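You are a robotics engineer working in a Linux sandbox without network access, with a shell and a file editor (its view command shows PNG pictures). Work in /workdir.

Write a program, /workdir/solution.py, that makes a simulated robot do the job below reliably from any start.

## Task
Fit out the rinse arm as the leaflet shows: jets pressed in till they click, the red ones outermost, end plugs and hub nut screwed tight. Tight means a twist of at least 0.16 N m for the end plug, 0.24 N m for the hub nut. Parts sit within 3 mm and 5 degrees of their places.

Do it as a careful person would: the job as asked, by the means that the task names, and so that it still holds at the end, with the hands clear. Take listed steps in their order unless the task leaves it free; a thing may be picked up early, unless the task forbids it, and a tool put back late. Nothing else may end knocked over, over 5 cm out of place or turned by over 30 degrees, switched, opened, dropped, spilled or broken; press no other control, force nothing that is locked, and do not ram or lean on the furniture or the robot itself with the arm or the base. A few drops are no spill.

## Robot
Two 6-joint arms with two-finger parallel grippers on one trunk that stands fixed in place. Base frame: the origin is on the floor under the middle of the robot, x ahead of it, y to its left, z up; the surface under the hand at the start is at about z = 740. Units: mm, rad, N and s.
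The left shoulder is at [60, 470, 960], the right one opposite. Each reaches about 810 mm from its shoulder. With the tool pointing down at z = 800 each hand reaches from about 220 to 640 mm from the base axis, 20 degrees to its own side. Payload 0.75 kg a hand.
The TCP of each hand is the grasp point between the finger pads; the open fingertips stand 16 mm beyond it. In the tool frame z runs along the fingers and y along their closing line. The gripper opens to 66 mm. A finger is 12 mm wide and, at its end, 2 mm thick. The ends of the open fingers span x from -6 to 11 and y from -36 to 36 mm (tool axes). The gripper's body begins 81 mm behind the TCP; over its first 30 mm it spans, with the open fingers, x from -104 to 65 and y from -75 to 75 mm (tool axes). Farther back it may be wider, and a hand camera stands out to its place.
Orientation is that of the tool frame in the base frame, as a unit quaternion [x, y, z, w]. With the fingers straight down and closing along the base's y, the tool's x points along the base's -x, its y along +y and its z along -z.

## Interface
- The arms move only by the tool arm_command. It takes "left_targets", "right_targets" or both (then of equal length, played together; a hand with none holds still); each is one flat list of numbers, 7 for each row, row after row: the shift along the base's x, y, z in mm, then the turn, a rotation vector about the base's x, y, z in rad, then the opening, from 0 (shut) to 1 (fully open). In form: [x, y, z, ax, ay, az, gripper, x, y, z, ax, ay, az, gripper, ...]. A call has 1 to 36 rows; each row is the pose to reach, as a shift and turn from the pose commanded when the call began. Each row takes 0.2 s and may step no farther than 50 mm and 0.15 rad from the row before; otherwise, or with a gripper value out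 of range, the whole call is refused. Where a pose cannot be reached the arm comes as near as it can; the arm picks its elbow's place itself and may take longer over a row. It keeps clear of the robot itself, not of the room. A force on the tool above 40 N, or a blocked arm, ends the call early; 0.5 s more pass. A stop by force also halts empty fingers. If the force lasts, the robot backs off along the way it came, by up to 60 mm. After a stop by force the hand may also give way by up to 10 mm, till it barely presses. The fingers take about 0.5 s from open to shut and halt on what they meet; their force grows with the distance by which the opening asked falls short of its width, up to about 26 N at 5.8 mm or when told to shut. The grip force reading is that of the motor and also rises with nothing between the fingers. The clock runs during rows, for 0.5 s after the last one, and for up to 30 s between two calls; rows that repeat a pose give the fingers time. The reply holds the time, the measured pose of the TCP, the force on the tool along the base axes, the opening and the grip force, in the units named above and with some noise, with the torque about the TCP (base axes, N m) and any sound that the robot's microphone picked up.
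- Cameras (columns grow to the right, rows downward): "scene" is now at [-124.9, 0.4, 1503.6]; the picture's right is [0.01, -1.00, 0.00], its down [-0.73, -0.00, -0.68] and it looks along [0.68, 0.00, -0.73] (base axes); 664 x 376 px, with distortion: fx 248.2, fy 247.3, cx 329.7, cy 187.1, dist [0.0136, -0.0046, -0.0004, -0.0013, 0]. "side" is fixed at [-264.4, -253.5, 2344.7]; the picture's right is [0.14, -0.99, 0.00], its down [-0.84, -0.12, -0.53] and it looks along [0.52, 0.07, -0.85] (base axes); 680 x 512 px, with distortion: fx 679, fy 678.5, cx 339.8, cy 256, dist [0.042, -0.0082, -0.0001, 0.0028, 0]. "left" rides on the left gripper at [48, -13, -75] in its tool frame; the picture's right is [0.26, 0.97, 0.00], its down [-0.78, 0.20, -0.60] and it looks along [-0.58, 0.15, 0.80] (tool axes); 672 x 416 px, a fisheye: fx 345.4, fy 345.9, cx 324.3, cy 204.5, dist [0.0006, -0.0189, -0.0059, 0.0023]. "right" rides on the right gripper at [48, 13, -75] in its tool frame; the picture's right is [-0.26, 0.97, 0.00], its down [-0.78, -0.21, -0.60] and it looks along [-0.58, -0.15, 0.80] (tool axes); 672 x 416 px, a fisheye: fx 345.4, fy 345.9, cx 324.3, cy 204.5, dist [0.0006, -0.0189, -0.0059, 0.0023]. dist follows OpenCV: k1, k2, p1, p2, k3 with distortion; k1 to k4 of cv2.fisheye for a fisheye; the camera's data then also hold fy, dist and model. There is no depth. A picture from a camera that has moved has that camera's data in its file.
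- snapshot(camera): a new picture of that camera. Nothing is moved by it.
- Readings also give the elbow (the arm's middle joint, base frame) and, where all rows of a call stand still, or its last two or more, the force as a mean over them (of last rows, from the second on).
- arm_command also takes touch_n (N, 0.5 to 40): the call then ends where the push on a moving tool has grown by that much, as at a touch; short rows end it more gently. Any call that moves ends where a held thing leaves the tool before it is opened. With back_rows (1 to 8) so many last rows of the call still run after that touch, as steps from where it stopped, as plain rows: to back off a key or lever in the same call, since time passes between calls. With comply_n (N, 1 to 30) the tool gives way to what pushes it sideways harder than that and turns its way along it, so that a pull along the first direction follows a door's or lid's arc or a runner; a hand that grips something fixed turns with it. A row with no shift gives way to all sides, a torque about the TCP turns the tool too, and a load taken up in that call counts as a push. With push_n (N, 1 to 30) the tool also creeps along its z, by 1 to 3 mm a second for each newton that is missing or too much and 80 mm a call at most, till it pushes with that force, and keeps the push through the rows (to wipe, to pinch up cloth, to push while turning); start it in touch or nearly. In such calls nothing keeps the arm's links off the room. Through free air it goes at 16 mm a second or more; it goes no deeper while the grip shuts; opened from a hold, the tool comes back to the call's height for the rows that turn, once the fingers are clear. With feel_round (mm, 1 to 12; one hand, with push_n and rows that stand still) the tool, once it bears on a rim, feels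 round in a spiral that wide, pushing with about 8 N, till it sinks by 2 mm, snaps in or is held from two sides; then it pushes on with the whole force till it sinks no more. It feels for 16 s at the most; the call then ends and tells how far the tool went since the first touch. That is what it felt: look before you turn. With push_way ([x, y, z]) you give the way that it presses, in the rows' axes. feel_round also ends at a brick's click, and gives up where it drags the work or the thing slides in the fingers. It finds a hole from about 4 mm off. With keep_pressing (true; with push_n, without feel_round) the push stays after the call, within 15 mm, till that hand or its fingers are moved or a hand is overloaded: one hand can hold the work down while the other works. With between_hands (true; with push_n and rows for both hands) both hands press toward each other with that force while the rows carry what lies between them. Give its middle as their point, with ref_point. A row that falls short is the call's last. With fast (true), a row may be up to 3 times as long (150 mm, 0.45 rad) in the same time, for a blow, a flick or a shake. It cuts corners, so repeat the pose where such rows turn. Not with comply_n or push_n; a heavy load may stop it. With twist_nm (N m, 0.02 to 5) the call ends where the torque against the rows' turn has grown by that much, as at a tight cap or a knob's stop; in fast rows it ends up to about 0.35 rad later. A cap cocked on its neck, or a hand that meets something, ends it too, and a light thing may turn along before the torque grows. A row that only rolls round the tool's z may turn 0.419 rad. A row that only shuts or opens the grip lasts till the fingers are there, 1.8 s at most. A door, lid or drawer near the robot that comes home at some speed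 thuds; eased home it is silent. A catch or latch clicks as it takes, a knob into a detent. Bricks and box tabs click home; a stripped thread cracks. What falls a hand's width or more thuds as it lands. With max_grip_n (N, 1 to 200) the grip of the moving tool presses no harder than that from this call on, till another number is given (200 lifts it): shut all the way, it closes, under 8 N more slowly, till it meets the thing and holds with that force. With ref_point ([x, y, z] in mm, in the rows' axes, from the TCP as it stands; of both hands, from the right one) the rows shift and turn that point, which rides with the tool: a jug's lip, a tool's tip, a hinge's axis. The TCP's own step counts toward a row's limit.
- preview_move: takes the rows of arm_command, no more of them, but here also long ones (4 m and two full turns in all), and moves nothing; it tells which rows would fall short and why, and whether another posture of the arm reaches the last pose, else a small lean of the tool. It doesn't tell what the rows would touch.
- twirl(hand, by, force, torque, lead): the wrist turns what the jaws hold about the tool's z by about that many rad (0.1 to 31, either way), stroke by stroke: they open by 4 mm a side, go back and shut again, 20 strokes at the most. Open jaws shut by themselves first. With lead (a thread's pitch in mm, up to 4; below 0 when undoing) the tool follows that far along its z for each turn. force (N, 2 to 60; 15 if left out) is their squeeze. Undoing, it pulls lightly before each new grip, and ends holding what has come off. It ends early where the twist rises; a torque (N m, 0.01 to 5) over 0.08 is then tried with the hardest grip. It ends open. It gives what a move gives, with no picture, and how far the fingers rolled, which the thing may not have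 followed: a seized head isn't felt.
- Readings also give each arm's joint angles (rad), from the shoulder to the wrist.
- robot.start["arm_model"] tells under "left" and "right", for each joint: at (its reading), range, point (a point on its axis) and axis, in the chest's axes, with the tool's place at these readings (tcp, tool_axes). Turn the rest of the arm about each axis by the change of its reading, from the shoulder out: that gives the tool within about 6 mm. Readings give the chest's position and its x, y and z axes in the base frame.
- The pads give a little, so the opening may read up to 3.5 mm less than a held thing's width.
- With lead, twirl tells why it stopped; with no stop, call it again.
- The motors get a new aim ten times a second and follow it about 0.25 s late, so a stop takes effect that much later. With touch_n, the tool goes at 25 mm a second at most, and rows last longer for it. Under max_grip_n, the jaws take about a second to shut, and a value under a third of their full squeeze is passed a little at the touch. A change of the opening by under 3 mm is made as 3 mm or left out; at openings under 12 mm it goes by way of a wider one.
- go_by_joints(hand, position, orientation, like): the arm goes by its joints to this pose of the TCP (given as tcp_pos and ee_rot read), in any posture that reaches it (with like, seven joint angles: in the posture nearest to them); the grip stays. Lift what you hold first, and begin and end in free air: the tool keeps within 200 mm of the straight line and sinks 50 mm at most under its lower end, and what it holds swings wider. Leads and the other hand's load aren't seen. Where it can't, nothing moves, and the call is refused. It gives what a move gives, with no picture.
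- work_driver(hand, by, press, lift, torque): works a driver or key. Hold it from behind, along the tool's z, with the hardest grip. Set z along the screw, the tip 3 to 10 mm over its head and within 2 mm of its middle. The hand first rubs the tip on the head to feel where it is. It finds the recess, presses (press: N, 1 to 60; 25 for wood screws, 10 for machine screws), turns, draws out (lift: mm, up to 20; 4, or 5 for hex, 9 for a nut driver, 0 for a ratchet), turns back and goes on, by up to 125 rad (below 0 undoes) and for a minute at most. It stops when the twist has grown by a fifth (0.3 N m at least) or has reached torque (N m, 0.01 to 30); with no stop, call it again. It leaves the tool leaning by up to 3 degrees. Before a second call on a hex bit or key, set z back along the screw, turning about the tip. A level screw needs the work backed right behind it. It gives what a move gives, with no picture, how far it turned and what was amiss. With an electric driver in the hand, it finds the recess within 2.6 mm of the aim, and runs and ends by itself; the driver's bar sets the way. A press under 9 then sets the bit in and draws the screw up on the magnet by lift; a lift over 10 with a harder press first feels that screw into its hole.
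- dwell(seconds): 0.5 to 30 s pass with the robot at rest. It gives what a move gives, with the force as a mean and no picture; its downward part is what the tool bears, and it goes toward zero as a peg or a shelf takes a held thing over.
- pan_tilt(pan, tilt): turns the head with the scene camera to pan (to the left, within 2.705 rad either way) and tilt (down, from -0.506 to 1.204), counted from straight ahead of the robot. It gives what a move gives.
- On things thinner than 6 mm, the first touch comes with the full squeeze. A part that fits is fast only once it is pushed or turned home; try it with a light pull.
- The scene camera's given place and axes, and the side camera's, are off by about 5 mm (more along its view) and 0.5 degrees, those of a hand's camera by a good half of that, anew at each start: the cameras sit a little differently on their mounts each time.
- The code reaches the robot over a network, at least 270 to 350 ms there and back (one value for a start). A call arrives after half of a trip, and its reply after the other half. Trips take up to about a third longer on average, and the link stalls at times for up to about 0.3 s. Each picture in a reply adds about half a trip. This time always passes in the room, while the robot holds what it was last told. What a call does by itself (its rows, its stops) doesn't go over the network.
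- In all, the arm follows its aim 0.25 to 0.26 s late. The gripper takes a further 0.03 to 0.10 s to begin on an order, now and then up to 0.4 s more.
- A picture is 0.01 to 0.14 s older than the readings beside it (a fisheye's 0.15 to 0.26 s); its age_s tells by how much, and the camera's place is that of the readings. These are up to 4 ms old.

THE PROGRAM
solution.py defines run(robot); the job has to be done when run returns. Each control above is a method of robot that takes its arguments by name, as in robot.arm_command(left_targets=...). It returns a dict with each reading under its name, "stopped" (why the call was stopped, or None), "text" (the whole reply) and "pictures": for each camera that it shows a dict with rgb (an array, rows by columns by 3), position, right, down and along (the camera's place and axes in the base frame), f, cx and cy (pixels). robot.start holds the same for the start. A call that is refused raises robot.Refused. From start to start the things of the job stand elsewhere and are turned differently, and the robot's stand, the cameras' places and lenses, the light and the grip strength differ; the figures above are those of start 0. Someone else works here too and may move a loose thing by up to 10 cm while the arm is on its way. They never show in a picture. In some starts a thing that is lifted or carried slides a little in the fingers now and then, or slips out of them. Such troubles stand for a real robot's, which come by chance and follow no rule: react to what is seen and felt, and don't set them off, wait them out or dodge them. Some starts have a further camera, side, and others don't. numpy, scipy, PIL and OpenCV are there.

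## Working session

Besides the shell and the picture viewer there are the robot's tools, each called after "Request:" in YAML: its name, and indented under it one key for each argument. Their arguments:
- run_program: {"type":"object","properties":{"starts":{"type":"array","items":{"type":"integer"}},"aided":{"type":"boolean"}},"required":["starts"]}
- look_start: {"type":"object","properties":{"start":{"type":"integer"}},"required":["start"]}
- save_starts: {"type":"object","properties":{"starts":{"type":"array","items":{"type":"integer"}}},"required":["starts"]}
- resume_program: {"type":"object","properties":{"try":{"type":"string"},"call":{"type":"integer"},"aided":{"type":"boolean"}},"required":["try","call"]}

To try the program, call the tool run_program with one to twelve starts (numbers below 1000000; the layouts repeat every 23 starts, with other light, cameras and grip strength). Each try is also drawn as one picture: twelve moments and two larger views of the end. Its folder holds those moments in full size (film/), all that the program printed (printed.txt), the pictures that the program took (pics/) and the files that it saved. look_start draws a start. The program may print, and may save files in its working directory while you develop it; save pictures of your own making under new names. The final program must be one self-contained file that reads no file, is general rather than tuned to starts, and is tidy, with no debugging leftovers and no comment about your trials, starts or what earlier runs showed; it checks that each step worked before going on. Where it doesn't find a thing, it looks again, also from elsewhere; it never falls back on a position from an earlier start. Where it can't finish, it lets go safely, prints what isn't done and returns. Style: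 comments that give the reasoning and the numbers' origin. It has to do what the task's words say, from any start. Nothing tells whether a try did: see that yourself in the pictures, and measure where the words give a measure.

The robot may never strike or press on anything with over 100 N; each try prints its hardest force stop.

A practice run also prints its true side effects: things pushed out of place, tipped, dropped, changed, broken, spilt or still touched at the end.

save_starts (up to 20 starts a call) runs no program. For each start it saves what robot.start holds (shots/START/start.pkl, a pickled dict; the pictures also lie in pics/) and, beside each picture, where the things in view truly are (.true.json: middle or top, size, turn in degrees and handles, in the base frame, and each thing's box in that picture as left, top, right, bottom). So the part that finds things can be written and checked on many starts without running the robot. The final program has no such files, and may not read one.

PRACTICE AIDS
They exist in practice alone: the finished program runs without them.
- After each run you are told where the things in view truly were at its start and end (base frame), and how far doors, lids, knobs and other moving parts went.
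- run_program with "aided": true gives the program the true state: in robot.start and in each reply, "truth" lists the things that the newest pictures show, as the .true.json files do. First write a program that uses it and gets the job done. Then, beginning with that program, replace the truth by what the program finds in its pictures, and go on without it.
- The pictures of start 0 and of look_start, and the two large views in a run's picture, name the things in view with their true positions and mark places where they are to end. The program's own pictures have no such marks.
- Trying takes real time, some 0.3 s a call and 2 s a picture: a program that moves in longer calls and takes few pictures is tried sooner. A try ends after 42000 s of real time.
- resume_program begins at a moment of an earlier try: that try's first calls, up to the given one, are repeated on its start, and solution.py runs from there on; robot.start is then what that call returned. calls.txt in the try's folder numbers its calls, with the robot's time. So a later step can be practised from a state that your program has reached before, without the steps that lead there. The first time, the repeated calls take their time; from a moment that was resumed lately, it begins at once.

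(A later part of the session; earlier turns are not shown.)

```bash
cd /workdir; ls; ls src dev; wc -l src/*.py dev/*.py; cat src/1_geometry.py src/2_shapes.py
```

```text
__pycache__
dev
pics
runs
shots
solution.py
src
start0
truths.txt
dev:
ba.py
ba_005_start0.pkl
ba_005_start3.pkl
build.sh
cam.py
cols.py
e1.py
e2.py
e3.py
e4.py
e5.py
e6.py
e7.py
fitdyn.py
fitdyn2.py
fitdyn3.py
fiterr.py
fitfing.py
fitprof.py
grid.py
jd.py
kin.py
lg.sh
lib0.py
mont.py
rec.py
rp.py
rp2.py
t1.py
t2.py
t3.py
t4.py
t5.py
xlib.py
z.py

src:
1_geometry.py
2_shapes.py
3_vision.py
4_arm.py
  119 src/1_geometry.py
  154 src/2_shapes.py
  371 src/3_vision.py
  196 src/4_arm.py
  115 dev/ba.py
   35 dev/cam.py
   25 dev/cols.py
   14 dev/e1.py
   13 dev/e2.py
   21 dev/e3.py
   13 dev/e4.py
    9 dev/e5.py
    6 dev/e6.py
   13 dev/e7.py
   31 dev/fitdyn.py
   14 dev/fitdyn2.py
   15 dev/fitdyn3.py
   30 dev/fiterr.py
   49 dev/fitfing.py
   40 dev/fitprof.py
   19 dev/grid.py
   16 dev/jd.py
   36 dev/kin.py
   50 dev/lib0.py
   18 dev/mont.py
   39 dev/rec.py
   16 dev/rp.py
   16 dev/rp2.py
   10 dev/t1.py
   18 dev/t2.py
    9 dev/t3.py
   20 dev/t4.py
   11 dev/t5.py
   93 dev/xlib.py
    6 dev/z.py
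 1660 total
import cv2
import numpy as np
from scipy import ndimage
from scipy.spatial import ConvexHull
from scipy.spatial.transform import Rotation

# ----------------------------------------------------------------------------
# Poses (4 x 4 matrices, mm) and the arms' kinematics
# ----------------------------------------------------------------------------

UP = np.array([0.0, 0.0, 1.0])


def unit(v):
    return v / np.maximum(np.linalg.norm(v, axis=-1, keepdims=True), 1e-9)


def turn(vector):
    return cv2.Rodrigues(np.array(vector, float))[0]


def turn_between(start, end):
    """Rotation vector that takes one pose's axes to the other's."""
    return Rotation.from_matrix(end[:3, :3] @ start[:3, :3].T).as_rotvec()


def pose(place=(0, 0, 0), axes=None):
    matrix = np.eye(4)
    matrix[:3, 3] = place
    if axes is not None:
        matrix[:3, :3] = axes
    return matrix


def inverse(matrix):
    axes = matrix[:3, :3].T
    return pose(-axes @ matrix[:3, 3], axes)


def carry(matrix, points):
    return np.asarray(points, float) @ matrix[:3, :3].T + matrix[:3, 3]


def nudged(matrix, shift, rotation=(0, 0, 0)):
    """The pose shifted, and turned about its own origin, in its parent's axes."""
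    return pose(matrix[:3, 3] + shift, turn(rotation) @ matrix[:3, :3])


def raised(matrix, height):
    return nudged(matrix, height * UP)


def heading(yaw):
    return np.array([np.cos(yaw), np.sin(yaw), 0.0])


def tool_axes(yaw, pitch):
    """Fingers down and closing level, their tips leaning by pitch toward yaw."""
    return turn([0, 0, yaw]) @ turn([0, np.pi - pitch, 0])


# The link lengths and joint signs are those of robot.start["arm_model"],
# written as a closed form so that the inverse is exact.
SHOULDER = {"left": np.array([60.0, 470, 960]), "right": np.array([60.0, -470, 960])}
JOINT_SIGNS = {"left": np.array([-1.0, 1, 1, -1, 1, -1]), "right": np.ones(6)}
UPPER_ARM = np.array([60.0, 0, 300])
FOREARM = 300.0
WRIST_TO_TCP = 199.7
FLANGE = np.array([[0.0, 0, 1], [0, 1, 0], [-1, 0, 0]])


def chain(side, q):
    """The tool's pose, and the direction of and a point on each joint's axis."""
    base = turn([0, 0, q[0]])
    elbow = SHOULDER[side] + base @ turn([0, q[1], 0]) @ UPPER_ARM
    fore = base @ turn([0, q[1] + q[2] - np.pi / 2, 0])
    wrist = elbow + fore[:, 0] * FOREARM
    rolled = fore @ turn([q[3], 0, 0])
    hand = rolled @ turn([0, q[4], 0]) @ turn([q[5], 0, 0])
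    axes = np.array([UP, base[:, 1], base[:, 1], fore[:, 0], rolled[:, 1], hand[:, 0]])
    points = np.array([SHOULDER[side], SHOULDER[side], elbow, wrist, wrist, wrist])
    return pose(wrist + hand[:, 0] * WRIST_TO_TCP, hand @ FLANGE), axes, points


def jacobian(side, q, point=None):
    """Shift of a point that rides with the tool, and the tool's turn, per joint."""
    tool, axes, points = chain(side, q)
    point = tool[:3, 3] if point is None else point
    return np.vstack([np.cross(axes, point - points).T, axes.T])


def wrist_offset(side, tool):
    return tool[:3, 3] - tool[:3, 2] * WRIST_TO_TCP - SHOULDER[side]


def solve_joints(side, tool):
    """Joint angles with the elbow up; beyond reach, those of the stretched arm."""
    wrist = wrist_offset(side, tool)
    upper = np.linalg.norm(UPPER_ARM)
    cosine = (wrist @ wrist - upper ** 2 - FOREARM ** 2) / (2 * upper * FOREARM)
    bend = np.arccos(np.clip(cosine, -1, 0.99))
    lean = np.arctan2(np.hypot(*wrist[:2]), wrist[2])
    lean -= np.arctan2(FOREARM * np.sin(bend), upper + FOREARM * np.cos(bend))
    crank = np.arctan2(UPPER_ARM[0], UPPER_ARM[2])
    swing = np.arctan2(wrist[1], wrist[0])
    fore = turn([0, 0, swing]) @ turn([0, lean + bend - np.pi / 2, 0])
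    m = fore.T @ tool[:3, :3] @ FLANGE.T
    return np.array([swing, lean - crank, bend + crank, np.arctan2(m[1, 0], -m[2, 0]),
                     np.arccos(np.clip(m[0, 0], -1, 1)), np.arctan2(m[0, 1], m[0, 2])])


def camera_mount(side):
    """The hand camera in the tool's frame (x right, y down, z along), as designed."""
    s = 1 if side == "right" else -1
    along = unit(np.array([-0.5768, -0.1538 * s, 0.8023]))
    down = unit(np.cross(along, [-0.2573 * s, 0.9663, 0]))
    return pose([48.3, 12.8 * s, -75], np.column_stack([np.cross(down, along), down, along]))


# ----------------------------------------------------------------------------
# Shapes: the edges that are matched in pictures and the solids that hide them
# ----------------------------------------------------------------------------

def ring(radius, z, count=24, centre=(0, 0)):
    angle = np.linspace(0, 2 * np.pi, count, endpoint=False)
    return np.column_stack([centre[0] + radius * np.cos(angle),
                            centre[1] + radius * np.sin(angle), np.full(count, z)])


def box(xs, ys, zs):
    return np.array([(x, y, z) for x in xs for y in ys for z in zs], float)


# An edge is a table with a row for each short piece of it: a point, the step to the
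# next point, the direction out of the thing, and what lies on the inner side.
ANYTHING, DARK, OWN_COLOUR = 0, 1, 2


def line_edge(start, end, count, outward=(0, 0, 0), inside=ANYTHING):
    step = np.subtract(end, start) / count
    points = start + (np.arange(count)[:, None] + 0.5) * step
    return np.hstack([points, np.tile([*step, *outward, inside], (count, 1))])


def rim_edge(radius, z, centre=(0, 0), inside=ANYTHING):
    count = int(12 + 2 * radius)
    outward = ring(1, 0, count)
    step = np.cross(UP, outward) * 2 * np.pi * radius / count
    return np.column_stack([ring(radius, z, count, centre), step, outward, np.full(count, inside)])


class Shape:
    """Edges that are always there, a turned profile of (radius, z), and convex solids."""

    def __init__(self, edges=(), profile=(), solids=(), margin=-0.3, kind=None):
        self.fixed_edges, self.kind = np.vstack([np.zeros((0, 10)), *edges]), kind
        self.profile = np.reshape(profile, (-1, 2)).astype(float)
        self.walls = [(*a, *b) for a, b in zip(profile, profile[1:]) if b[1] > a[1]]
        self.corners = [np.vstack([ring(r0, z0), ring(r1, z1)]) for r0, z0, r1, z1 in self.walls]
        self.corners += list(solids)
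        # A margin under zero keeps a solid from hiding the edges on its own surface.
        self.planes = [np.unique(ConvexHull(c).equations.round(6), axis=0) - [0, 0, 0, margin]
                       for c in self.corners]

    def edges(self, eye):
        """The fixed edges, and the profile's outline as it is seen from eye."""
        rows = [np.zeros((0, 10))]
        bearing, distance = np.arctan2(eye[1], eye[0]), np.hypot(eye[0], eye[1])
        for r0, z0, r1, z1 in self.walls:
            radius_at_eye = r0 + (r1 - r0) * (eye[2] - z0) / (z1 - z0)
            if abs(radius_at_eye) < 0.95 * distance:
                for sign in (-1, 1):
                    out = heading(bearing + sign * np.arccos(radius_at_eye / distance))
                    rows.append(line_edge(r0 * out + z0 * UP, r1 * out + z1 * UP,
                                          int(1 + (z1 - z0) / 1.5), out, OWN_COLOUR))
        # A rim is outline where just one of the two faces that meet in it faces the eye.
        runs = np.vstack([(1, 0), np.diff(self.profile, axis=0), (-1, 0)])
        for (radius, z), below, above in zip(self.profile, runs, runs[1:]):
            if below[0] * above[1] > below[1] * above[0]:
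                rim = rim_edge(radius, z, inside=OWN_COLOUR)
                ahead = rim[:, 6:8] @ eye[:2] - radius
                first, second = (dz * ahead - dr * (eye[2] - z) for dr, dz in (below, above))
                run = unit(below) + unit(above)
                rim[:, 6:9] = rim[:, 6:9] * run[1] - UP * run[0]
                rows.append(rim[first * second < 0])
        outline = np.vstack(rows)
        # What stands before the thing's own body shows too faintly to be of use.
        return np.vstack([self.fixed_edges, outline[~self.hides(eye, 2 * outline[:, :3] - eye)]])

    def hides(self, eye, points):
        """Whether the sight line to each point passes through one of the solids."""
        hidden = np.zeros(len(points), bool)
        for planes in self.planes:
            outside = planes[:, :3] @ eye + planes[:, 3]
            rate = (points - eye) @ planes[:, :3].T
            crossing = -outside / np.where(np.abs(rate) < 1e-9, 1e-9, rate)
            enter = np.where(rate < 0, crossing, 0).max(1)
            leave = np.where(rate >= 0, crossing, 1).min(1)
            hidden |= np.maximum(enter, 0) < np.minimum(leave, 1)
        return hidden


def finger_shape(gap):
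    """Both fingers in the tool's frame, measured in the hand cameras' pictures.

    The edges are the three that border the gap: the tip, the far inner edge and the
    near outer edge.  The solids (blade and knuckle) are a little too large.
    """
    outline = [((0.5, -0.04, 15.85), (7, 0.08, 16.1), (0, -1, 1)),
               ((-2.02, 0.25, 13), (-14.58, 3.71, -22), (-1, -1, 0)),
               ((9.35, 3.45, 13), (13.23, 11.42, -6), (1, 1, 0))]
    blade = np.vstack([box((-1, 8.5), (0, 2), [16]), box((-14.6, 16.5), (3.7, 18), [-22]),
                       box((-30, 23), (7, 25), [-60]), box((-22, 22), (7, 25), [-85])])
    knuckle = np.vstack([box((10, 19), (6, 23), [-34]), box((10, 30), (7, 25), (-45, -58))])
    edges, solids = [], []
    for mirror in np.array([(1, 1, 1), (1, -1, 1)]):
        shift = mirror * (0, gap / 2, 0)
        edges += [line_edge(mirror * a + shift, mirror * b + shift, 10, mirror * outward, DARK)
                  for a, b, outward in outline]
        solids += [mirror * blade + shift, mirror * knuckle + shift]
    return Shape(edges, solids=solids, margin=0.4)


# The rinse arm's own frame has its origin on the bar's top under the spindle and
# its y along the bar.  All sizes were measured in the hand cameras' pictures.
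BAR_ABOVE_TABLE = 34.0
HUB_TOP = 10.0
SPINDLE_TOP = 42.0
BLUE_HOLES, RED_HOLES, PLUG_HOLES = (-55, -95, 55, 95), (-135, 135), (-187, 187)
HOLES = sorted(BLUE_HOLES + RED_HOLES + PLUG_HOLES)


def bar_shape(filled):
    """The rinse arm without those holes' rims that have been filled."""
    edges = [rim_edge(6.75 if y in PLUG_HOLES else 4.75, 0, (0, y), DARK)
             for y in HOLES if y not in filled]
    edges += [line_edge((18 * x, 32 * y, 0), (18 * x, 160 * y, 0), 40)
              for x in (-1, 1) for y in (-1, 1)]
    edges.append(rim_edge(12.8, HUB_TOP))
    return Shape(edges, [(27, 0), (27, HUB_TOP), (4.8, HUB_TOP), (4.8, SPINDLE_TOP - 3)])


class Kind:
    """A kind of part.  Its origin is the middle of the face that it rests on.

    colour and spread are the middle and the half axes of its range in colours().
    """

    def __init__(self, name, profile, bore, colour, spread, stem=()):
        self.name, self.colour, self.spread, self.stem = name, colour, spread, bool(stem)
        self.radius, self.height = np.max(profile, axis=0)
        top = [rim_edge(bore, self.height, inside=DARK)] if bore else []
        if not stem:
            top.append(rim_edge(self.radius, self.height))
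        self.seated = Shape(top, profile, kind=self)
        self.whole = Shape(top, [*stem, *profile], kind=self)


RACK_TOP = 16.0
JET = [(8.85, 0), (8.85, 11.2), (8.25, 11.8), (6, 11.8), (6, 14.95), (3.85, 17.2)]
JET_STEM = [(3.6, -7.8), (4.4, -6.6), (4.4, 0)]
BUSH = Kind("bearing bush", [(12.4, 0), (12.4, 20)], 5.45, (0.27, 0.03, 0.1), (0.16, 0.3, 0.9))
SEAL = Kind("hub seal", [(22, 0), (22, 9)], 12.9, (0.85, -0.6, -0.4), (0.4, 0.7, 1.2))
COVER = Kind("hub cover", [(25, 0), (25, 8)], 5.45, (0.26, 0.1, 0), (0.15, 0.2, 0.9))
NUT = Kind("hub nut", [(11, 0), (11, 3.9), (16.1, 3.9), (16.1, 15)], 5.2,
           (0.42, -0.8, -0.3), (0.24, 0.65, 1.2))
BLUE = Kind("blue jet", JET, 1.5, (-0.2, 0.85, -0.4), (0.6, 0.45, 1.2), JET_STEM)
RED = Kind("red jet", JET, 1.5, (1.3, 0.05, -0.8), (0.7, 0.4, 1.4), JET_STEM)
PLUG = Kind("end plug", [(14.2, 0), (14.2, 11.8), (13, 13.4)], 0,
            (0.25, 0.17, -1.1), (0.22, 0.25, 0.85), [(5, -8), (6, -7), (6, 0)])
KINDS = (BUSH, SEAL, COVER, NUT, BLUE, RED, PLUG)
```

```bash
cd /workdir; cat src/3_vision.py
```

```text
# ----------------------------------------------------------------------------
# Pictures
# ----------------------------------------------------------------------------

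class Picture:
    """A hand camera's picture, with the arm's readings that go with it."""

    def __init__(self, data, side, joints, gap):
        self.side, self.joints, self.fingers = side, joints, finger_shape(gap)
        self.rgb = np.asarray(data["rgb"], np.float32)
        self.size = np.array(self.rgb.shape[1::-1])
        self.focal = np.array([data["f"], data["fy"]])
        self.centre = np.array([data["cx"], data["cy"]])
        self.dist = data["dist"]
        # Colours are logs of red over green, blue over green and green.  Taking the
        # green table top as their zero removes the light's tint and level.
        red, green, blue = np.log(cv2.GaussianBlur(self.rgb, (0, 0), 0.8) + 4).transpose(2, 0, 1)
        self.colours = np.dstack([red - green, blue - green, green])
        greenish = (self.colours[..., :2].max(2) < -0.1) & (self.rgb[..., 1] > 60)
        if greenish.any():
            self.colours -= np.median(self.colours[greenish], axis=0)
        self.table = (np.abs(self.colours[..., :2]).max(2) < 0.11) & (self.colours[..., 2] > -0.75)
        self.likenesses = {None: np.zeros_like(green)}

    def likeness(self, kind):
        """For each pixel, near 1 if it has the kind's colour and near 0 if not."""
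        if kind not in self.likenesses:
            distance = (((self.colours - kind.colour) / kind.spread) ** 2).sum(2)
            self.likenesses[kind] = np.float32(1 / (1 + distance ** 3))
        return self.likenesses[kind]

    def stretch(self, angle):
        k, square = self.dist, angle * angle
        return 1 + square * (k[0] + square * (k[1] + square * (k[2] + square * k[3])))

    def project(self, points):
        """Pixels of points in the camera's frame (the fisheye model of OpenCV)."""
        off_axis = np.maximum(np.hypot(points[..., 0], points[..., 1]), 1e-9)
        angle = np.arctan2(off_axis, points[..., 2])
        scale = angle * self.stretch(np.minimum(angle, 1.2)) / off_axis
        return points[..., :2] * scale[..., None] * self.focal + self.centre

    def rays(self, pixels):
        flat = (np.asarray(pixels, float) - self.centre) / self.focal
        angle = bent = np.linalg.norm(flat, axis=-1, keepdims=True)
        for _ in range(6):
            angle = bent / self.stretch(np.minimum(angle, 1.2))
        return np.concatenate([unit(flat) * np.sin(angle), np.cos(angle)], -1)

    def shows(self, pixels, border=6):
        # Beyond 1.02 focal lengths from the middle lie the lens's black corners.
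        inside = ((pixels > border) & (pixels < self.size - 1 - border)).all(-1)
        return inside & (np.linalg.norm((pixels - self.centre) / self.focal, axis=-1) < 1.02)

    def across(self, image, pixels, normals, steps):
        """The image's values at these distances along the normals."""
        places = np.float32(pixels[:, None] + steps[:, None] * normals[:, None])
        return cv2.remap(image, places, None, cv2.INTER_CUBIC, borderMode=cv2.BORDER_REPLICATE)

    def outline(self, edges, view):
        """Pixels, outward normals and lengths in pixels of edge pieces."""
        pixels = self.project(carry(view, edges[:, :3]))
        along = 10 * (self.project(carry(view, edges[:, :3] + 0.1 * edges[:, 3:6])) - pixels)
        normals = unit(along[:, ::-1] * (-1, 1))
        outward = self.project(carry(view, edges[:, :3] + 0.1 * edges[:, 6:9])) - pixels
        normals[(normals * outward).sum(1) < 0] *= -1
        return pixels, normals, np.linalg.norm(along, axis=1)

    def find_edges(self, pixels, normals, inside, kind, reach):
        """Offset along each normal to the likeliest edge nearby, and whether there is one."""
        steps = np.arange(-reach - 1, reach + 1.01, 0.25)
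        slope = 4 * ndimage.gaussian_filter1d(self.across(self.rgb, pixels, normals, steps),
                                              2.5, axis=1, order=1, mode="nearest")
        strength = np.where(inside[:, None] == DARK, np.maximum(slope.sum(2), 0) / np.sqrt(3),
                            np.linalg.norm(slope, axis=2))
        peaks = np.zeros_like(strength)
        middle = strength[:, 3:-3]
        peaks[:, 3:-3] = middle * (middle >= strength[:, 2:-4]) * (middle >= strength[:, 4:-2])
        inner, outer = (self.across(self.likeness(kind), pixels, normals, steps + away)
                        for away in (-2.5, 2.5))
        fitting = np.where(inside[:, None] == OWN_COLOUR, 0.2 + np.maximum(inner - outer, 0), 1)
        merit = np.sqrt(peaks) * fitting * np.exp(-(steps / reach) ** 2)
        rows, best = np.arange(len(pixels)), merit.argmax(1).clip(1, len(steps) - 2)
        before, at, after = (strength[rows, best + k] for k in (-1, 0, 1))
        vertex = 0.5 * (before - after) / np.minimum(before - 2 * at + after, -1e-6)
        # Grain alone gives slopes of up to about 6 grey levels a pixel.
        return steps[best] + 0.25 * vertex.clip(-1, 1), peaks[rows, best] > 8


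class Body:
    """A shape at a pose in the frame "table", "bar" or "tool".

    slack holds how far its pose may be off: three shifts and three turns.  After a
    fit, support is the share of its visible edges that the picture bears out, and
    seen is their length in pixels.
    """

    def __init__(self, shape, frame, at=None, slack=(0,) * 6):
        self.shape, self.frame = shape, frame
        self.at = np.eye(4) if at is None else at
        self.slack = np.array(slack, float)
        self.support = self.seen = 0.0
        self.doubt = self.slack


# ----------------------------------------------------------------------------
# What is known of the robot's errors and of the rinse arm's place
# ----------------------------------------------------------------------------

class Estimate:
    """A Kalman filter fed with the edges in the hand cameras' pictures.

    For each arm it holds the joints' offsets (6), the camera's offset on its mount
    (6) and a rest that is valid only near the pose of the last picture (6); then
    the rinse arm's x, y, z and yaw.  The spreads are those that the task gives.
    """

    FIRST = {"left": 0, "right": 18}
    REST = np.array([1.0] * 3 + [0.004] * 3)

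    def __init__(self):
        arm = np.r_[0.02, 0.02, 0.02, 0.05, 0.04, 0.04, [3.0] * 3, [0.004] * 3, self.REST]
        self.state = np.zeros(40)
        self.state[38] = 740 + BAR_ABOVE_TABLE
        self.covariance = np.diag(np.r_[arm, arm, 50, 50, 4, 0.3] ** 2)
        self.anchor = {side: np.eye(4) for side in SHOULDER}
        self.bar_known = False

    def save(self):
        return self.state.copy(), self.covariance.copy()

    def restore(self, saved):
        self.state, self.covariance = (array.copy() for array in saved)

    def part(self, side, state=None):
        state = self.state if state is None else state
        return state[self.FIRST[side]:self.FIRST[side] + 18].reshape(3, 6)

    def nearness(self, side, tool):
        """How much of the rest still holds at a pose: it fades over about 150 mm."""
        anchor = self.anchor[side]
        moved = np.r_[tool[:3, 3] - anchor[:3, 3], 140 * (tool - anchor)[:3, :3].ravel()]
        return np.exp(-0.5 * (moved @ moved) / 150 ** 2)

    def tool(self, side, joints, state=None):
        """Where the tool truly is at these joint readings."""
        offsets, _, rest = self.part(side, state)
        tool = chain(side, joints + offsets)[0]
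        rest = rest * self.nearness(side, tool)
        return nudged(tool, rest[:3], rest[3:])

    def joints(self, side, tool):
        """The joint readings at which the tool truly has this pose."""
        offsets, _, rest = self.part(side)
        rest = rest * self.nearness(side, tool)
        return solve_joints(side, nudged(tool, -rest[:3], -rest[3:])) - offsets

    def frame(self, name, state=None):
        """The frame "bar", or "table": the base frame lifted to the table's top."""
        x, y, z, yaw = (self.state if state is None else state)[36:]
        if name == "bar":
            return pose([x, y, z], turn([0, 0, yaw]))
        return pose([0, 0, z - BAR_ABOVE_TABLE])

    def views(self, picture, state=None):
        """Each frame's pose in the camera's frame."""
        error = self.part(picture.side, state)[1]
        tool = inverse(nudged(camera_mount(picture.side), error[:3], error[3:]))
        base = tool @ inverse(self.tool(picture.side, picture.joints, state))
        return {"tool": tool, "base": base, "bar": base @ self.frame("bar", state),
                "table": base @ self.frame("table", state)}

    def arrive(self, picture):
        """Carry the rest over to the pose of a new picture."""
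        side = picture.side
        tool = self.tool(side, picture.joints)
        keep = self.nearness(side, tool)
        rest = self.FIRST[side] + np.arange(12, 18)
        self.state[rest] *= keep
        self.covariance[rest] *= keep
        self.covariance[:, rest] *= keep
        self.covariance[rest, rest] += (1.03 - keep ** 2) * self.REST ** 2
        # The rinse arm lies loose in its cradle, with about a millimetre of play.
        self.covariance[[36, 37, 39], [36, 37, 39]] += np.array([0.2, 0.2, 0.001]) ** 2
        self.anchor[side] = tool

    def visible_edges(self, picture, bodies):
        """For each body, the edge pieces that are in the picture and not hidden."""
        frames = self.views(picture)
        views = [frames[body.frame] @ body.at for body in bodies]
        blinds = [(body.shape, inverse(view)) for body, view in zip(bodies, views)]
        blinds.append((picture.fingers, inverse(frames["tool"])))
        result = []
        for body, view in zip(bodies, views):
            edges = body.shape.edges(inverse(view)[:3, 3])
            edges = edges[picture.shows(picture.project(carry(view, edges[:, :3])))]
            for shape, back in blinds:
                if body.shape is not picture.fingers or shape is not picture.fingers:
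                    edges = edges[~shape.hides(back[:3, 3], carry(back @ view, edges[:, :3]))]
            result.append(edges)
        return result

    def adjust(self, picture, bodies, match, reaches, learn=True):
        """Gauss-Newton fit of the state and the bodies' free poses to a picture.

        match(reach) gives, for each body, points on it, the pixels where they are
        seen, the normals along which that is known, and weights.  Without learn,
        only the bodies are moved.
        """
        first = self.FIRST[picture.side]
        free = np.r_[first:first + 18, 36:40] if learn else np.zeros(0, int)
        slack = np.concatenate([body.slack for body in bodies])
        loose = np.flatnonzero(slack)
        start, placed = self.state.copy(), [body.at for body in bodies]
        prior = np.diag(np.r_[np.zeros(len(free)), slack[loose] ** 2])
        prior[:len(free), :len(free)] = self.covariance[np.ix_(free, free)]
        information, scale = np.linalg.inv(prior), np.sqrt(np.diag(prior))

        def unpack(change):
            state, moves = start.copy(), np.zeros(len(slack))
            state[free] += change[:len(free)]
            moves[loose] = change[len(free):]
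            return state, [nudged(at, m[:3], m[3:]) for at, m in zip(placed, moves.reshape(-1, 6))]

        def residuals(change, matches):
            state, poses = unpack(change)
            frames = self.views(picture, state)
            return np.concatenate([
                ((picture.project(carry(frames[body.frame] @ at, points)) - pixels) * normals).sum(1)
                for body, at, (points, pixels, normals, _) in zip(bodies, poses, matches)])

        change, hessian = np.zeros(len(scale)), information
        for reach in reaches:
            matches = match(reach)
            miss = residuals(change, matches)
            slopes = np.column_stack([(residuals(change + step, matches) - miss) / step.sum()
                                      for step in np.diag(1e-3 * scale)])
            # Cauchy weights, so that edges of other things pull only a little.
            for _ in range(3):
                step = 0 * change if _ == 0 else step
                weights = np.concatenate([m[3] for m in matches])
                weights = weights / (1 + ((miss + slopes @ step) / (0.3 * reach)) ** 2)
                hessian = information + slopes.T @ (slopes * weights[:, None])
                step = -np.linalg.solve(hessian, information @ change + slopes.T @ (weights * miss))
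            change = change + step
            self.state, poses = unpack(change)
            for body, at in zip(bodies, poses):
                body.at = at
        posterior = np.linalg.inv(hessian)
        slack[loose] = np.sqrt(np.diag(posterior))[len(free):]
        for body, doubt in zip(bodies, slack.reshape(-1, 6)):
            body.doubt = doubt
        if learn:
            # The other arm's errors follow through their correlation with these.
            count = len(free)
            gain = self.covariance[:, free] @ information[:count, :count]
            self.state = start + gain @ change[:count]
            self.covariance += gain @ (posterior - prior)[:count, :count] @ gain.T
            self.covariance = (self.covariance + self.covariance.T) / 2

    def fit(self, picture, bodies, reaches=(6, 4, 3, 2, 1.5), learn=True):
        """Fit the bodies' edges to the picture, looking ever less far for them."""
        def match(reach):
            frames, matches = self.views(picture), []
            for body, edges in zip(bodies, self.visible_edges(picture, bodies)):
                pixels, normals, lengths = picture.outline(edges, frames[body.frame] @ body.at)
                offsets, found = np.zeros(0), np.zeros(0, bool)
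                if len(edges):
                    offsets, found = picture.find_edges(
                        pixels, normals, edges[:, 9], body.shape.kind, reach)
                body.seen = lengths.sum()
                body.support = lengths[found & (np.abs(offsets) < 1)].sum() / max(body.seen, 1)
                # An edge is good to about 0.5 px, with errors alike over some 12 px.
                matches.append((edges[:, :3], pixels + offsets[:, None] * normals, normals,
                                found * np.minimum(lengths, 12) / 12 / 0.5 ** 2))
            return matches

        self.adjust(picture, bodies, match, reaches, learn)
        match(2)


def on_plane(picture, view, pixels, height):
    """Where the sight lines of pixels meet a level plane of the viewed frame."""
    back = inverse(view)
    rays = picture.rays(pixels) @ back[:3, :3].T
    return back[:3, 3] + rays * (back[2, 3] - height) / np.maximum(-rays[..., 2:], 1e-3)


def blobs(mask):
    """Centre, area and the pixels of a band around it, for each patch of a mask."""
    _, labels, stats, centres = cv2.connectedComponentsWithStats(mask.astype(np.uint8))
    for label in 1 + np.flatnonzero(stats[1:, 4] >= 8):
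        x, y, width, height, area = stats[label]
        x0, y0 = max(x - 8, 0), max(y - 8, 0)
        away = ndimage.distance_transform_edt(labels[y0:y + height + 8, x0:x + width + 8] != label)
        rows, columns = np.nonzero((away > 3) & (away <= 6))
        yield centres[label], area, (rows + y0, columns + x0)


def hole_pairings(estimate, picture):
    """Ways to pair dark spots with the bar's holes, best first; no calibration is needed.

    Any two spots may be any two holes.  That fixes a line and a scale on the table,
    and a pairing is the better the more spots it puts on holes.
    """
    level = picture.rgb.max(2)
    around = cv2.morphologyEx(level, cv2.MORPH_CLOSE, np.ones((45, 45), np.uint8))
    view, pixels, spots = estimate.views(picture)["base"], [], []
    for centre, area, band in blobs(level < 0.55 * around):
        spot = on_plane(picture, view, centre, estimate.state[38])
        rim = picture.project(carry(view, spot + ring(5, 0))).astype(np.float32)
        on_grey = np.ptp(np.log(picture.rgb[band].mean(0) + 1)) < 0.3
        if on_grey and 0.25 < area / max(cv2.contourArea(rim), 1) < 2.6:
            pixels.append(centre)
            spots.append(spot)
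    pixels, spots = np.reshape(pixels, (-1, 2)), np.reshape(spots, (-1, 3))
    holes, pairings = np.array(HOLES, float), {}
    for a, b in zip(*np.nonzero(spots[:, None, 1] < spots[None, :, 1] - 25)):
        for i, j in zip(*np.triu_indices(len(holes), 1)):
            along = (spots[b] - spots[a]) / (holes[j] - holes[i])
            if abs(np.linalg.norm(along) - 1) < 0.2:
                centre = spots[a] - holes[i] * along
                apart = np.linalg.norm(centre + holes[:, None, None] * along - spots, axis=2)
                hits = np.flatnonzero(apart.min(1) < 6)
                if len(hits) >= 3:
                    pairings[(*hits, *apart.argmin(1)[hits])] = (
                        (1 - (apart.min(1)[hits] / 9) ** 2).sum(), holes[hits],
                        pixels[apart.argmin(1)[hits]], centre, np.arctan2(-along[0], along[1]))
    return [pairing[1:] for pairing in sorted(pairings.values(), key=lambda p: -p[0])]


def lock_on_bar(estimate, picture, bodies):
    """Fit the rinse arm (bodies[0]) from its holes on.  The edges tell if that was it."""
    before = estimate.save()
    for holes, pixels, centre, yaw in hole_pairings(estimate, picture)[:8]:
        if not estimate.bar_known:
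            estimate.state[[36, 37, 39]] = centre[0], centre[1], yaw
        elif np.linalg.norm(centre[:2] - estimate.state[36:38]) > 70:
            continue
        points = np.repeat(holes[:, None] * (0, 1, 0), 2, axis=0)
        matches = [(points, np.repeat(pixels, 2, axis=0), np.tile(np.eye(2), (len(holes), 1)),
                    np.full(len(points), 1 / 2.0 ** 2))]
        estimate.adjust(picture, [Body(Shape(), "bar")], lambda _: matches, (200, 60, 15))
        estimate.fit(picture, bodies, (4, 3, 2, 1.5))
        if bodies[0].support > 0.7 and bodies[0].seen > 200:
            estimate.bar_known = True
            return True
        estimate.restore(before)
    return False


def spot_parts(estimate, picture, kinds):
    """Kinds and rough places (table frame) of the patches that look like whole parts."""
    frames = estimate.views(picture)
    hand = inverse(frames["tool"])
    for kind in kinds:
        mask = ndimage.binary_fill_holes(ndimage.binary_opening(picture.likeness(kind) > 0.5))
        rest = RACK_TOP if kind.stem else 0
        for centre, area, band in blobs(mask):
            place = on_plane(picture, frames["table"], centre, rest + kind.height / 2)
            place[2] = rest
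            corners = np.vstack(kind.seated.corners) + place
            outline = picture.project(carry(frames["table"], corners)).astype(np.float32)
            expected = cv2.contourArea(cv2.convexHull(outline))
            behind_finger = picture.fingers.hides(hand[:3, 3], carry(hand @ frames["table"], [place]))
            ground = picture.table[band] | kind.stem & (picture.colours[band][:, 2] > 0)
            if (0.55 < area / max(expected, 1) < 1.5 and expected > 40 and ground.mean() > 0.6
                    and picture.shows(outline, 0).all() and not behind_finger[0]):
                yield kind, place
```

```bash
cd /workdir; cat src/4_arm.py dev/rec.py dev/build.sh dev/lg.sh
```

```text
# ----------------------------------------------------------------------------
# Moving a soft arm
# ----------------------------------------------------------------------------

FULL_OPENING = 66.0
# Torque for each radian that a joint's command lies beyond the joint, in N m.
STIFFNESS = np.array([260.0, 260, 320, 16, 70, 8])


def sag_and_friction(side, q):
    """Where a joint rests, relative to its command, and the half width of its dead band.

    Both grow with the weight on the joint; the factors were fitted to joint readings.
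    """
    tool, axes, points = chain(side, q)
    masses = [((points[1] + points[2]) / 2, 0.8, 1), ((points[2] + points[3]) / 2, 0.9, 2),
              (points[3] + 80 * tool[:3, 2], 0.9, 5)]
    load = sum(9.81e-3 * mass * (np.arange(6) <= last) * (axes * np.cross(UP, at - points)).sum(1)
               for at, mass, last in masses)
    sag = np.array([0, 2.55 * load[1], 1.55 * load[2], 0, 2 + 6 * load[4], 0])
    return sag / 1000, np.array([2.2, 3 + 1.42 * abs(load[1]), 6, 3, 4, 2]) / 1000


def span(start, end):
    """Length of a move in mm; turns count as in a row's limits (50 mm or 0.15 rad)."""
    return max(np.linalg.norm(end[:3, 3] - start[:3, 3]),
               333 * np.linalg.norm(turn_between(start, end)))


def blend(start, end, share):
    return nudged(start, share * (end[:3, 3] - start[:3, 3]), share * turn_between(start, end))


def eased(length, pace):
    """Shares of a move that starts and ends gently, with at most pace mm to a row."""
    count = 1 + int(1.5 * length / pace + 0.9)
    shares = np.arange(1, count + 1) / count
    return shares ** 2 * (3 - 2 * shares)


def straight(start, end, pace):
    return [blend(start, end, share) for share in eased(span(start, end), pace)]


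def swung(side, start, end, pace):
    """A move that is straight in the joints, so the wrist never passes its singularity.

    It is lifted where it would sink under the straight line.
    """
    first, last = solve_joints(side, start), solve_joints(side, end)
    tools = []
    for share in eased(max(span(start, end), 200 * np.abs(last - first).max()), pace):
        tool = chain(side, first + share * (last - first))[0]
        height = start[2, 3] + share * (end[2, 3] - start[2, 3])
        tools.append(raised(tool, max(height - tool[2, 3], 0)))
    return tools


class Arm:
    """One arm, moved to true poses: its errors, sag and friction are allowed for."""

    def __init__(self, robot, estimate, side):
        self.robot, self.estimate, self.side = robot, estimate, side
        self.read(robot.start)
        self.command = self.reported
        self.opening = self.gap
        self.drag = np.zeros(6)
        self.command_known = False

    def read(self, reply):
        def reading(name):
            return np.array(reply[f"{self.side}_{name}"], float)

        self.reply = reply
        self.reported = pose(reading("tcp_pos"), Rotation.from_quat(reading("ee_rot")).as_matrix())
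        self.gap, self.force = float(reading("finger_gap")), reading("force")
        self.torque = reading("ft_torque")
        # The joint readings come in steps of 0.1 degrees; the TCP's are finer.
        q = np.delete(reading("joint angles"), 2) * JOINT_SIGNS[self.side]
        rough = chain(self.side, q)[0]
        miss = np.r_[self.reported[:3, 3] - rough[:3, 3], turn_between(rough, self.reported)]
        noise = np.array([0.1] * 3 + [0.001] * 3)
        system = np.vstack([jacobian(self.side, q) / noise[:, None], np.eye(6) / 0.0006])
        self.joints = q + np.linalg.lstsq(system, np.r_[miss / noise, np.zeros(6)], rcond=None)[0]

    @property
    def tool(self):
        return self.estimate.tool(self.side, self.joints)

    def picture(self):
        data = self.robot.snapshot(camera=self.side)["pictures"][self.side]
        picture = Picture(data, self.side, self.joints, self.gap)
        self.estimate.arrive(picture)
        return picture

    def jump(self, tool):
        """Go through free air by the joints, which also makes the commanded pose known."""
        q = self.estimate.joints(self.side, tool)
        self.command = chain(self.side, q - sag_and_friction(self.side, q)[0])[0]
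        self.read(self.robot.go_by_joints(
            hand=self.side, position=self.command[:3, 3].tolist(),
            orientation=Rotation.from_matrix(self.command[:3, :3]).as_quat().tolist(),
            like=np.insert(q * JOINT_SIGNS[self.side], 2, 0).tolist()))
        self.command_known, self.drag = True, np.zeros(6)

    def play(self, commands, **options):
        """Send commanded poses as rows.  Gives the reason if the robot stopped early."""
        commands = [blend(a, b, share) for a, b in zip([self.command, *commands], commands)
                    for share in np.linspace(0, 1, 2 + int(span(a, b) / 48))[1:]]
        for first in range(0, len(commands), 36):
            rows = [np.r_[command[:3, 3] - self.command[:3, 3], turn_between(self.command, command),
                          np.clip(self.opening / FULL_OPENING, 0, 1)]
                    for command in commands[first:first + 36]]
            self.read(self.robot.arm_command(
                **{f"{self.side}_targets": np.concatenate(rows).tolist()}, **options))
            self.command = commands[first + len(rows) - 1]
            if "out of reach" in self.reply["text"]:
                self.command_known = False
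            if "commanded pose is now the measured" in self.reply["text"]:
                sag = sag_and_friction(self.side, self.joints)[0]
                self.command = chain(self.side, self.joints - sag)[0]
                self.command_known, self.drag = False, np.zeros(6)
            if self.reply["stopped"]:
                return self.reply["stopped"]
        return None

    def joint_command(self, q, before):
        """The command that brings the joints from before to q."""
        self.drag = np.clip(self.drag + (q - before) / 0.0003, -1, 1)
        sag, friction = sag_and_friction(self.side, q)
        return q - sag + friction * self.drag

    def follow(self, tools, hold=2, **options):
        commands, before, travel = [], self.joints, np.zeros(6)
        for tool in tools:
            q = self.estimate.joints(self.side, tool)
            commands.append(chain(self.side, self.joint_command(q, before))[0])
            before, travel = q, travel + np.abs(q - before)
        stopped = self.play(commands + commands[-1:] * hold, **options)
        self.short = before - self.joints
        return stopped

    def move(self, *goals, pace=32, **options):
        starts = [self.tool, *goals]
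        return self.follow([t for a, b in zip(starts, goals) for t in straight(a, b, pace)], **options)

    def travel(self, goal, level):
        """Up to a level that clears everything on the table, across, and down to goal."""
        up, over = (raised(tool, max(level - tool[2, 3], 0)) for tool in (self.tool, goal))
        if not self.command_known:
            self.move(up)
            self.jump(up)
        return self.follow(straight(self.tool, up, 40) + swung(self.side, up, over, 40)
                           + straight(over, goal, 30))

    def steer(self, point, target, gain=0.7):
        """One step of feedback for a point (tool frame); the height is only lowered.

        The wrist, which sticks least, makes the sideways part and the shoulder the
        height.  The other joints keep their commands, so friction holds them.
        """
        at = carry(self.tool, point)
        slopes, miss = jacobian(self.side, self.joints, at)[:3], (target - at) * (gain, gain, 1)
        step = np.zeros(6)
        step[1] = max(np.linalg.solve(slopes[:, [1, 3, 4]], miss)[0], 0)
        step[3:5] = np.linalg.solve(slopes[:2, 3:5], (miss - slopes @ step)[:2])
        goal = chain(self.side, solve_joints(self.side, self.command) + step)[0]
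        return self.play(straight(self.command, goal, 4) + [goal])

    def approach(self, goal, point, tolerance):
        """Come down to a pose in free air, with a point (tool frame) right on its mark.

        Each new command leaves the joints up to a millimetre off at random, while
        going on downward keeps their friction one-sided.
        """
        target = carry(goal, point)
        self.move(raised(goal, 7), pace=10)
        self.steer(point, target + 3 * UP)
        for _ in range(6):
            self.steer(point, target)
            miss = carry(self.tool, point) - target
            if np.hypot(*miss[:2]) < tolerance and miss[2] < 1:
                break
        return miss

    def relax(self):
        """Take all push off the tool where it stands."""
        self.drag = np.zeros(6)
        sag = sag_and_friction(self.side, self.joints)[0]
        self.play(straight(self.command, chain(self.side, self.joints - sag)[0], 12))

    def grip(self, opening, force=200, rows=3):
        self.opening = opening
        self.play([self.command] * rows, max_grip_n=force)


import pickle as _pk, builtins as _b, time as _time
_LOG=[];_F=open('log.txt','w')
def dbg(*a):
    _b.print(*[np.round(x,2) if isinstance(x,(np.ndarray,float)) else x for x in a],file=_F,flush=True)
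np.set_printoptions(suppress=True,linewidth=220,precision=2)
def _strip(o):
    o=dict(o)
    if o.get('pictures'): o['pictures']={k:{**v,'rgb':None} for k,v in o['pictures'].items()}
    return o
class Recorder:
    def __init__(s,robot):
        s._r=robot;s.start=robot.start;s.Refused=robot.Refused;_LOG.append(('start',{},_strip(robot.start)));s._f=open('log.pkl','wb');_pk.dump(_LOG[-1],s._f);s.truth={}
        s._note(robot.start)
    def _note(s,o):
        if o.get('truth'): s.truth=o['truth']
    def __getattr__(s,name):
        def f(**k):
            o=getattr(s._r,name)(**k);_LOG.append((name,k,_strip(o)));_pk.dump(_LOG[-1],s._f);s._f.flush();s._note(o)
            for l in o['text'].split('\n'):
                if l and name!='snapshot' and not l.startswith(('t:','left_','right_','chest','head','left joints','right joints','stops so')): dbg('   >>',len(_LOG)-1,l[:200])
            return o
        return f
def ncall(): return len(_LOG)-1
import copyreg as _cr, io as _io, os as _os
def _kind(n): return next(k for k in KINDS if k.name==n)
class _P(_pk.Pickler):
    def persistent_id(s,o):
        if isinstance(o,Recorder): return ('robot',)
        if isinstance(o,Kind): return ('kind',o.name)
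        if isinstance(o,type) and globals().get(o.__name__) is o and o.__module__==__name__: return ('class',o.__name__)
        if isinstance(o,Shape) and o.kind is not None:
            for n in('seated','whole'):
                if getattr(o.kind,n) is o: return ('shape',o.kind.name,n)
def checkpoint(obj):
    _P(open(f'c{ncall():03d}.pkl','wb'),2).dump(obj);dbg('CHECKPOINT',ncall())
def revive(data,robot):
    class U(_pk.Unpickler):
        def persistent_load(s,p): return robot if p[0]=='robot' else _kind(p[1]) if p[0]=='kind' else globals()[p[1]] if p[0]=='class' else getattr(_kind(p[1]),p[2])
    return U(_io.BytesIO(data)).load()
#!/bin/bash
# usage: build.sh exp.py   (dev build with recorder)
cd /workdir; cat src/[1-4]_*.py dev/rec.py "$@" > solution.py; python -m py_compile solution.py
#!/bin/bash
cut -c1-235 /workdir/runs/$1_*/log.txt | grep -v '^calib\|^yaw\|^lift\|^in tool' | sed -e 's/doubt \[[^]]*\]//' -e 's/rest .*//' -e "s/'size.*'tilt'//" -e 's/  */ /g'
```

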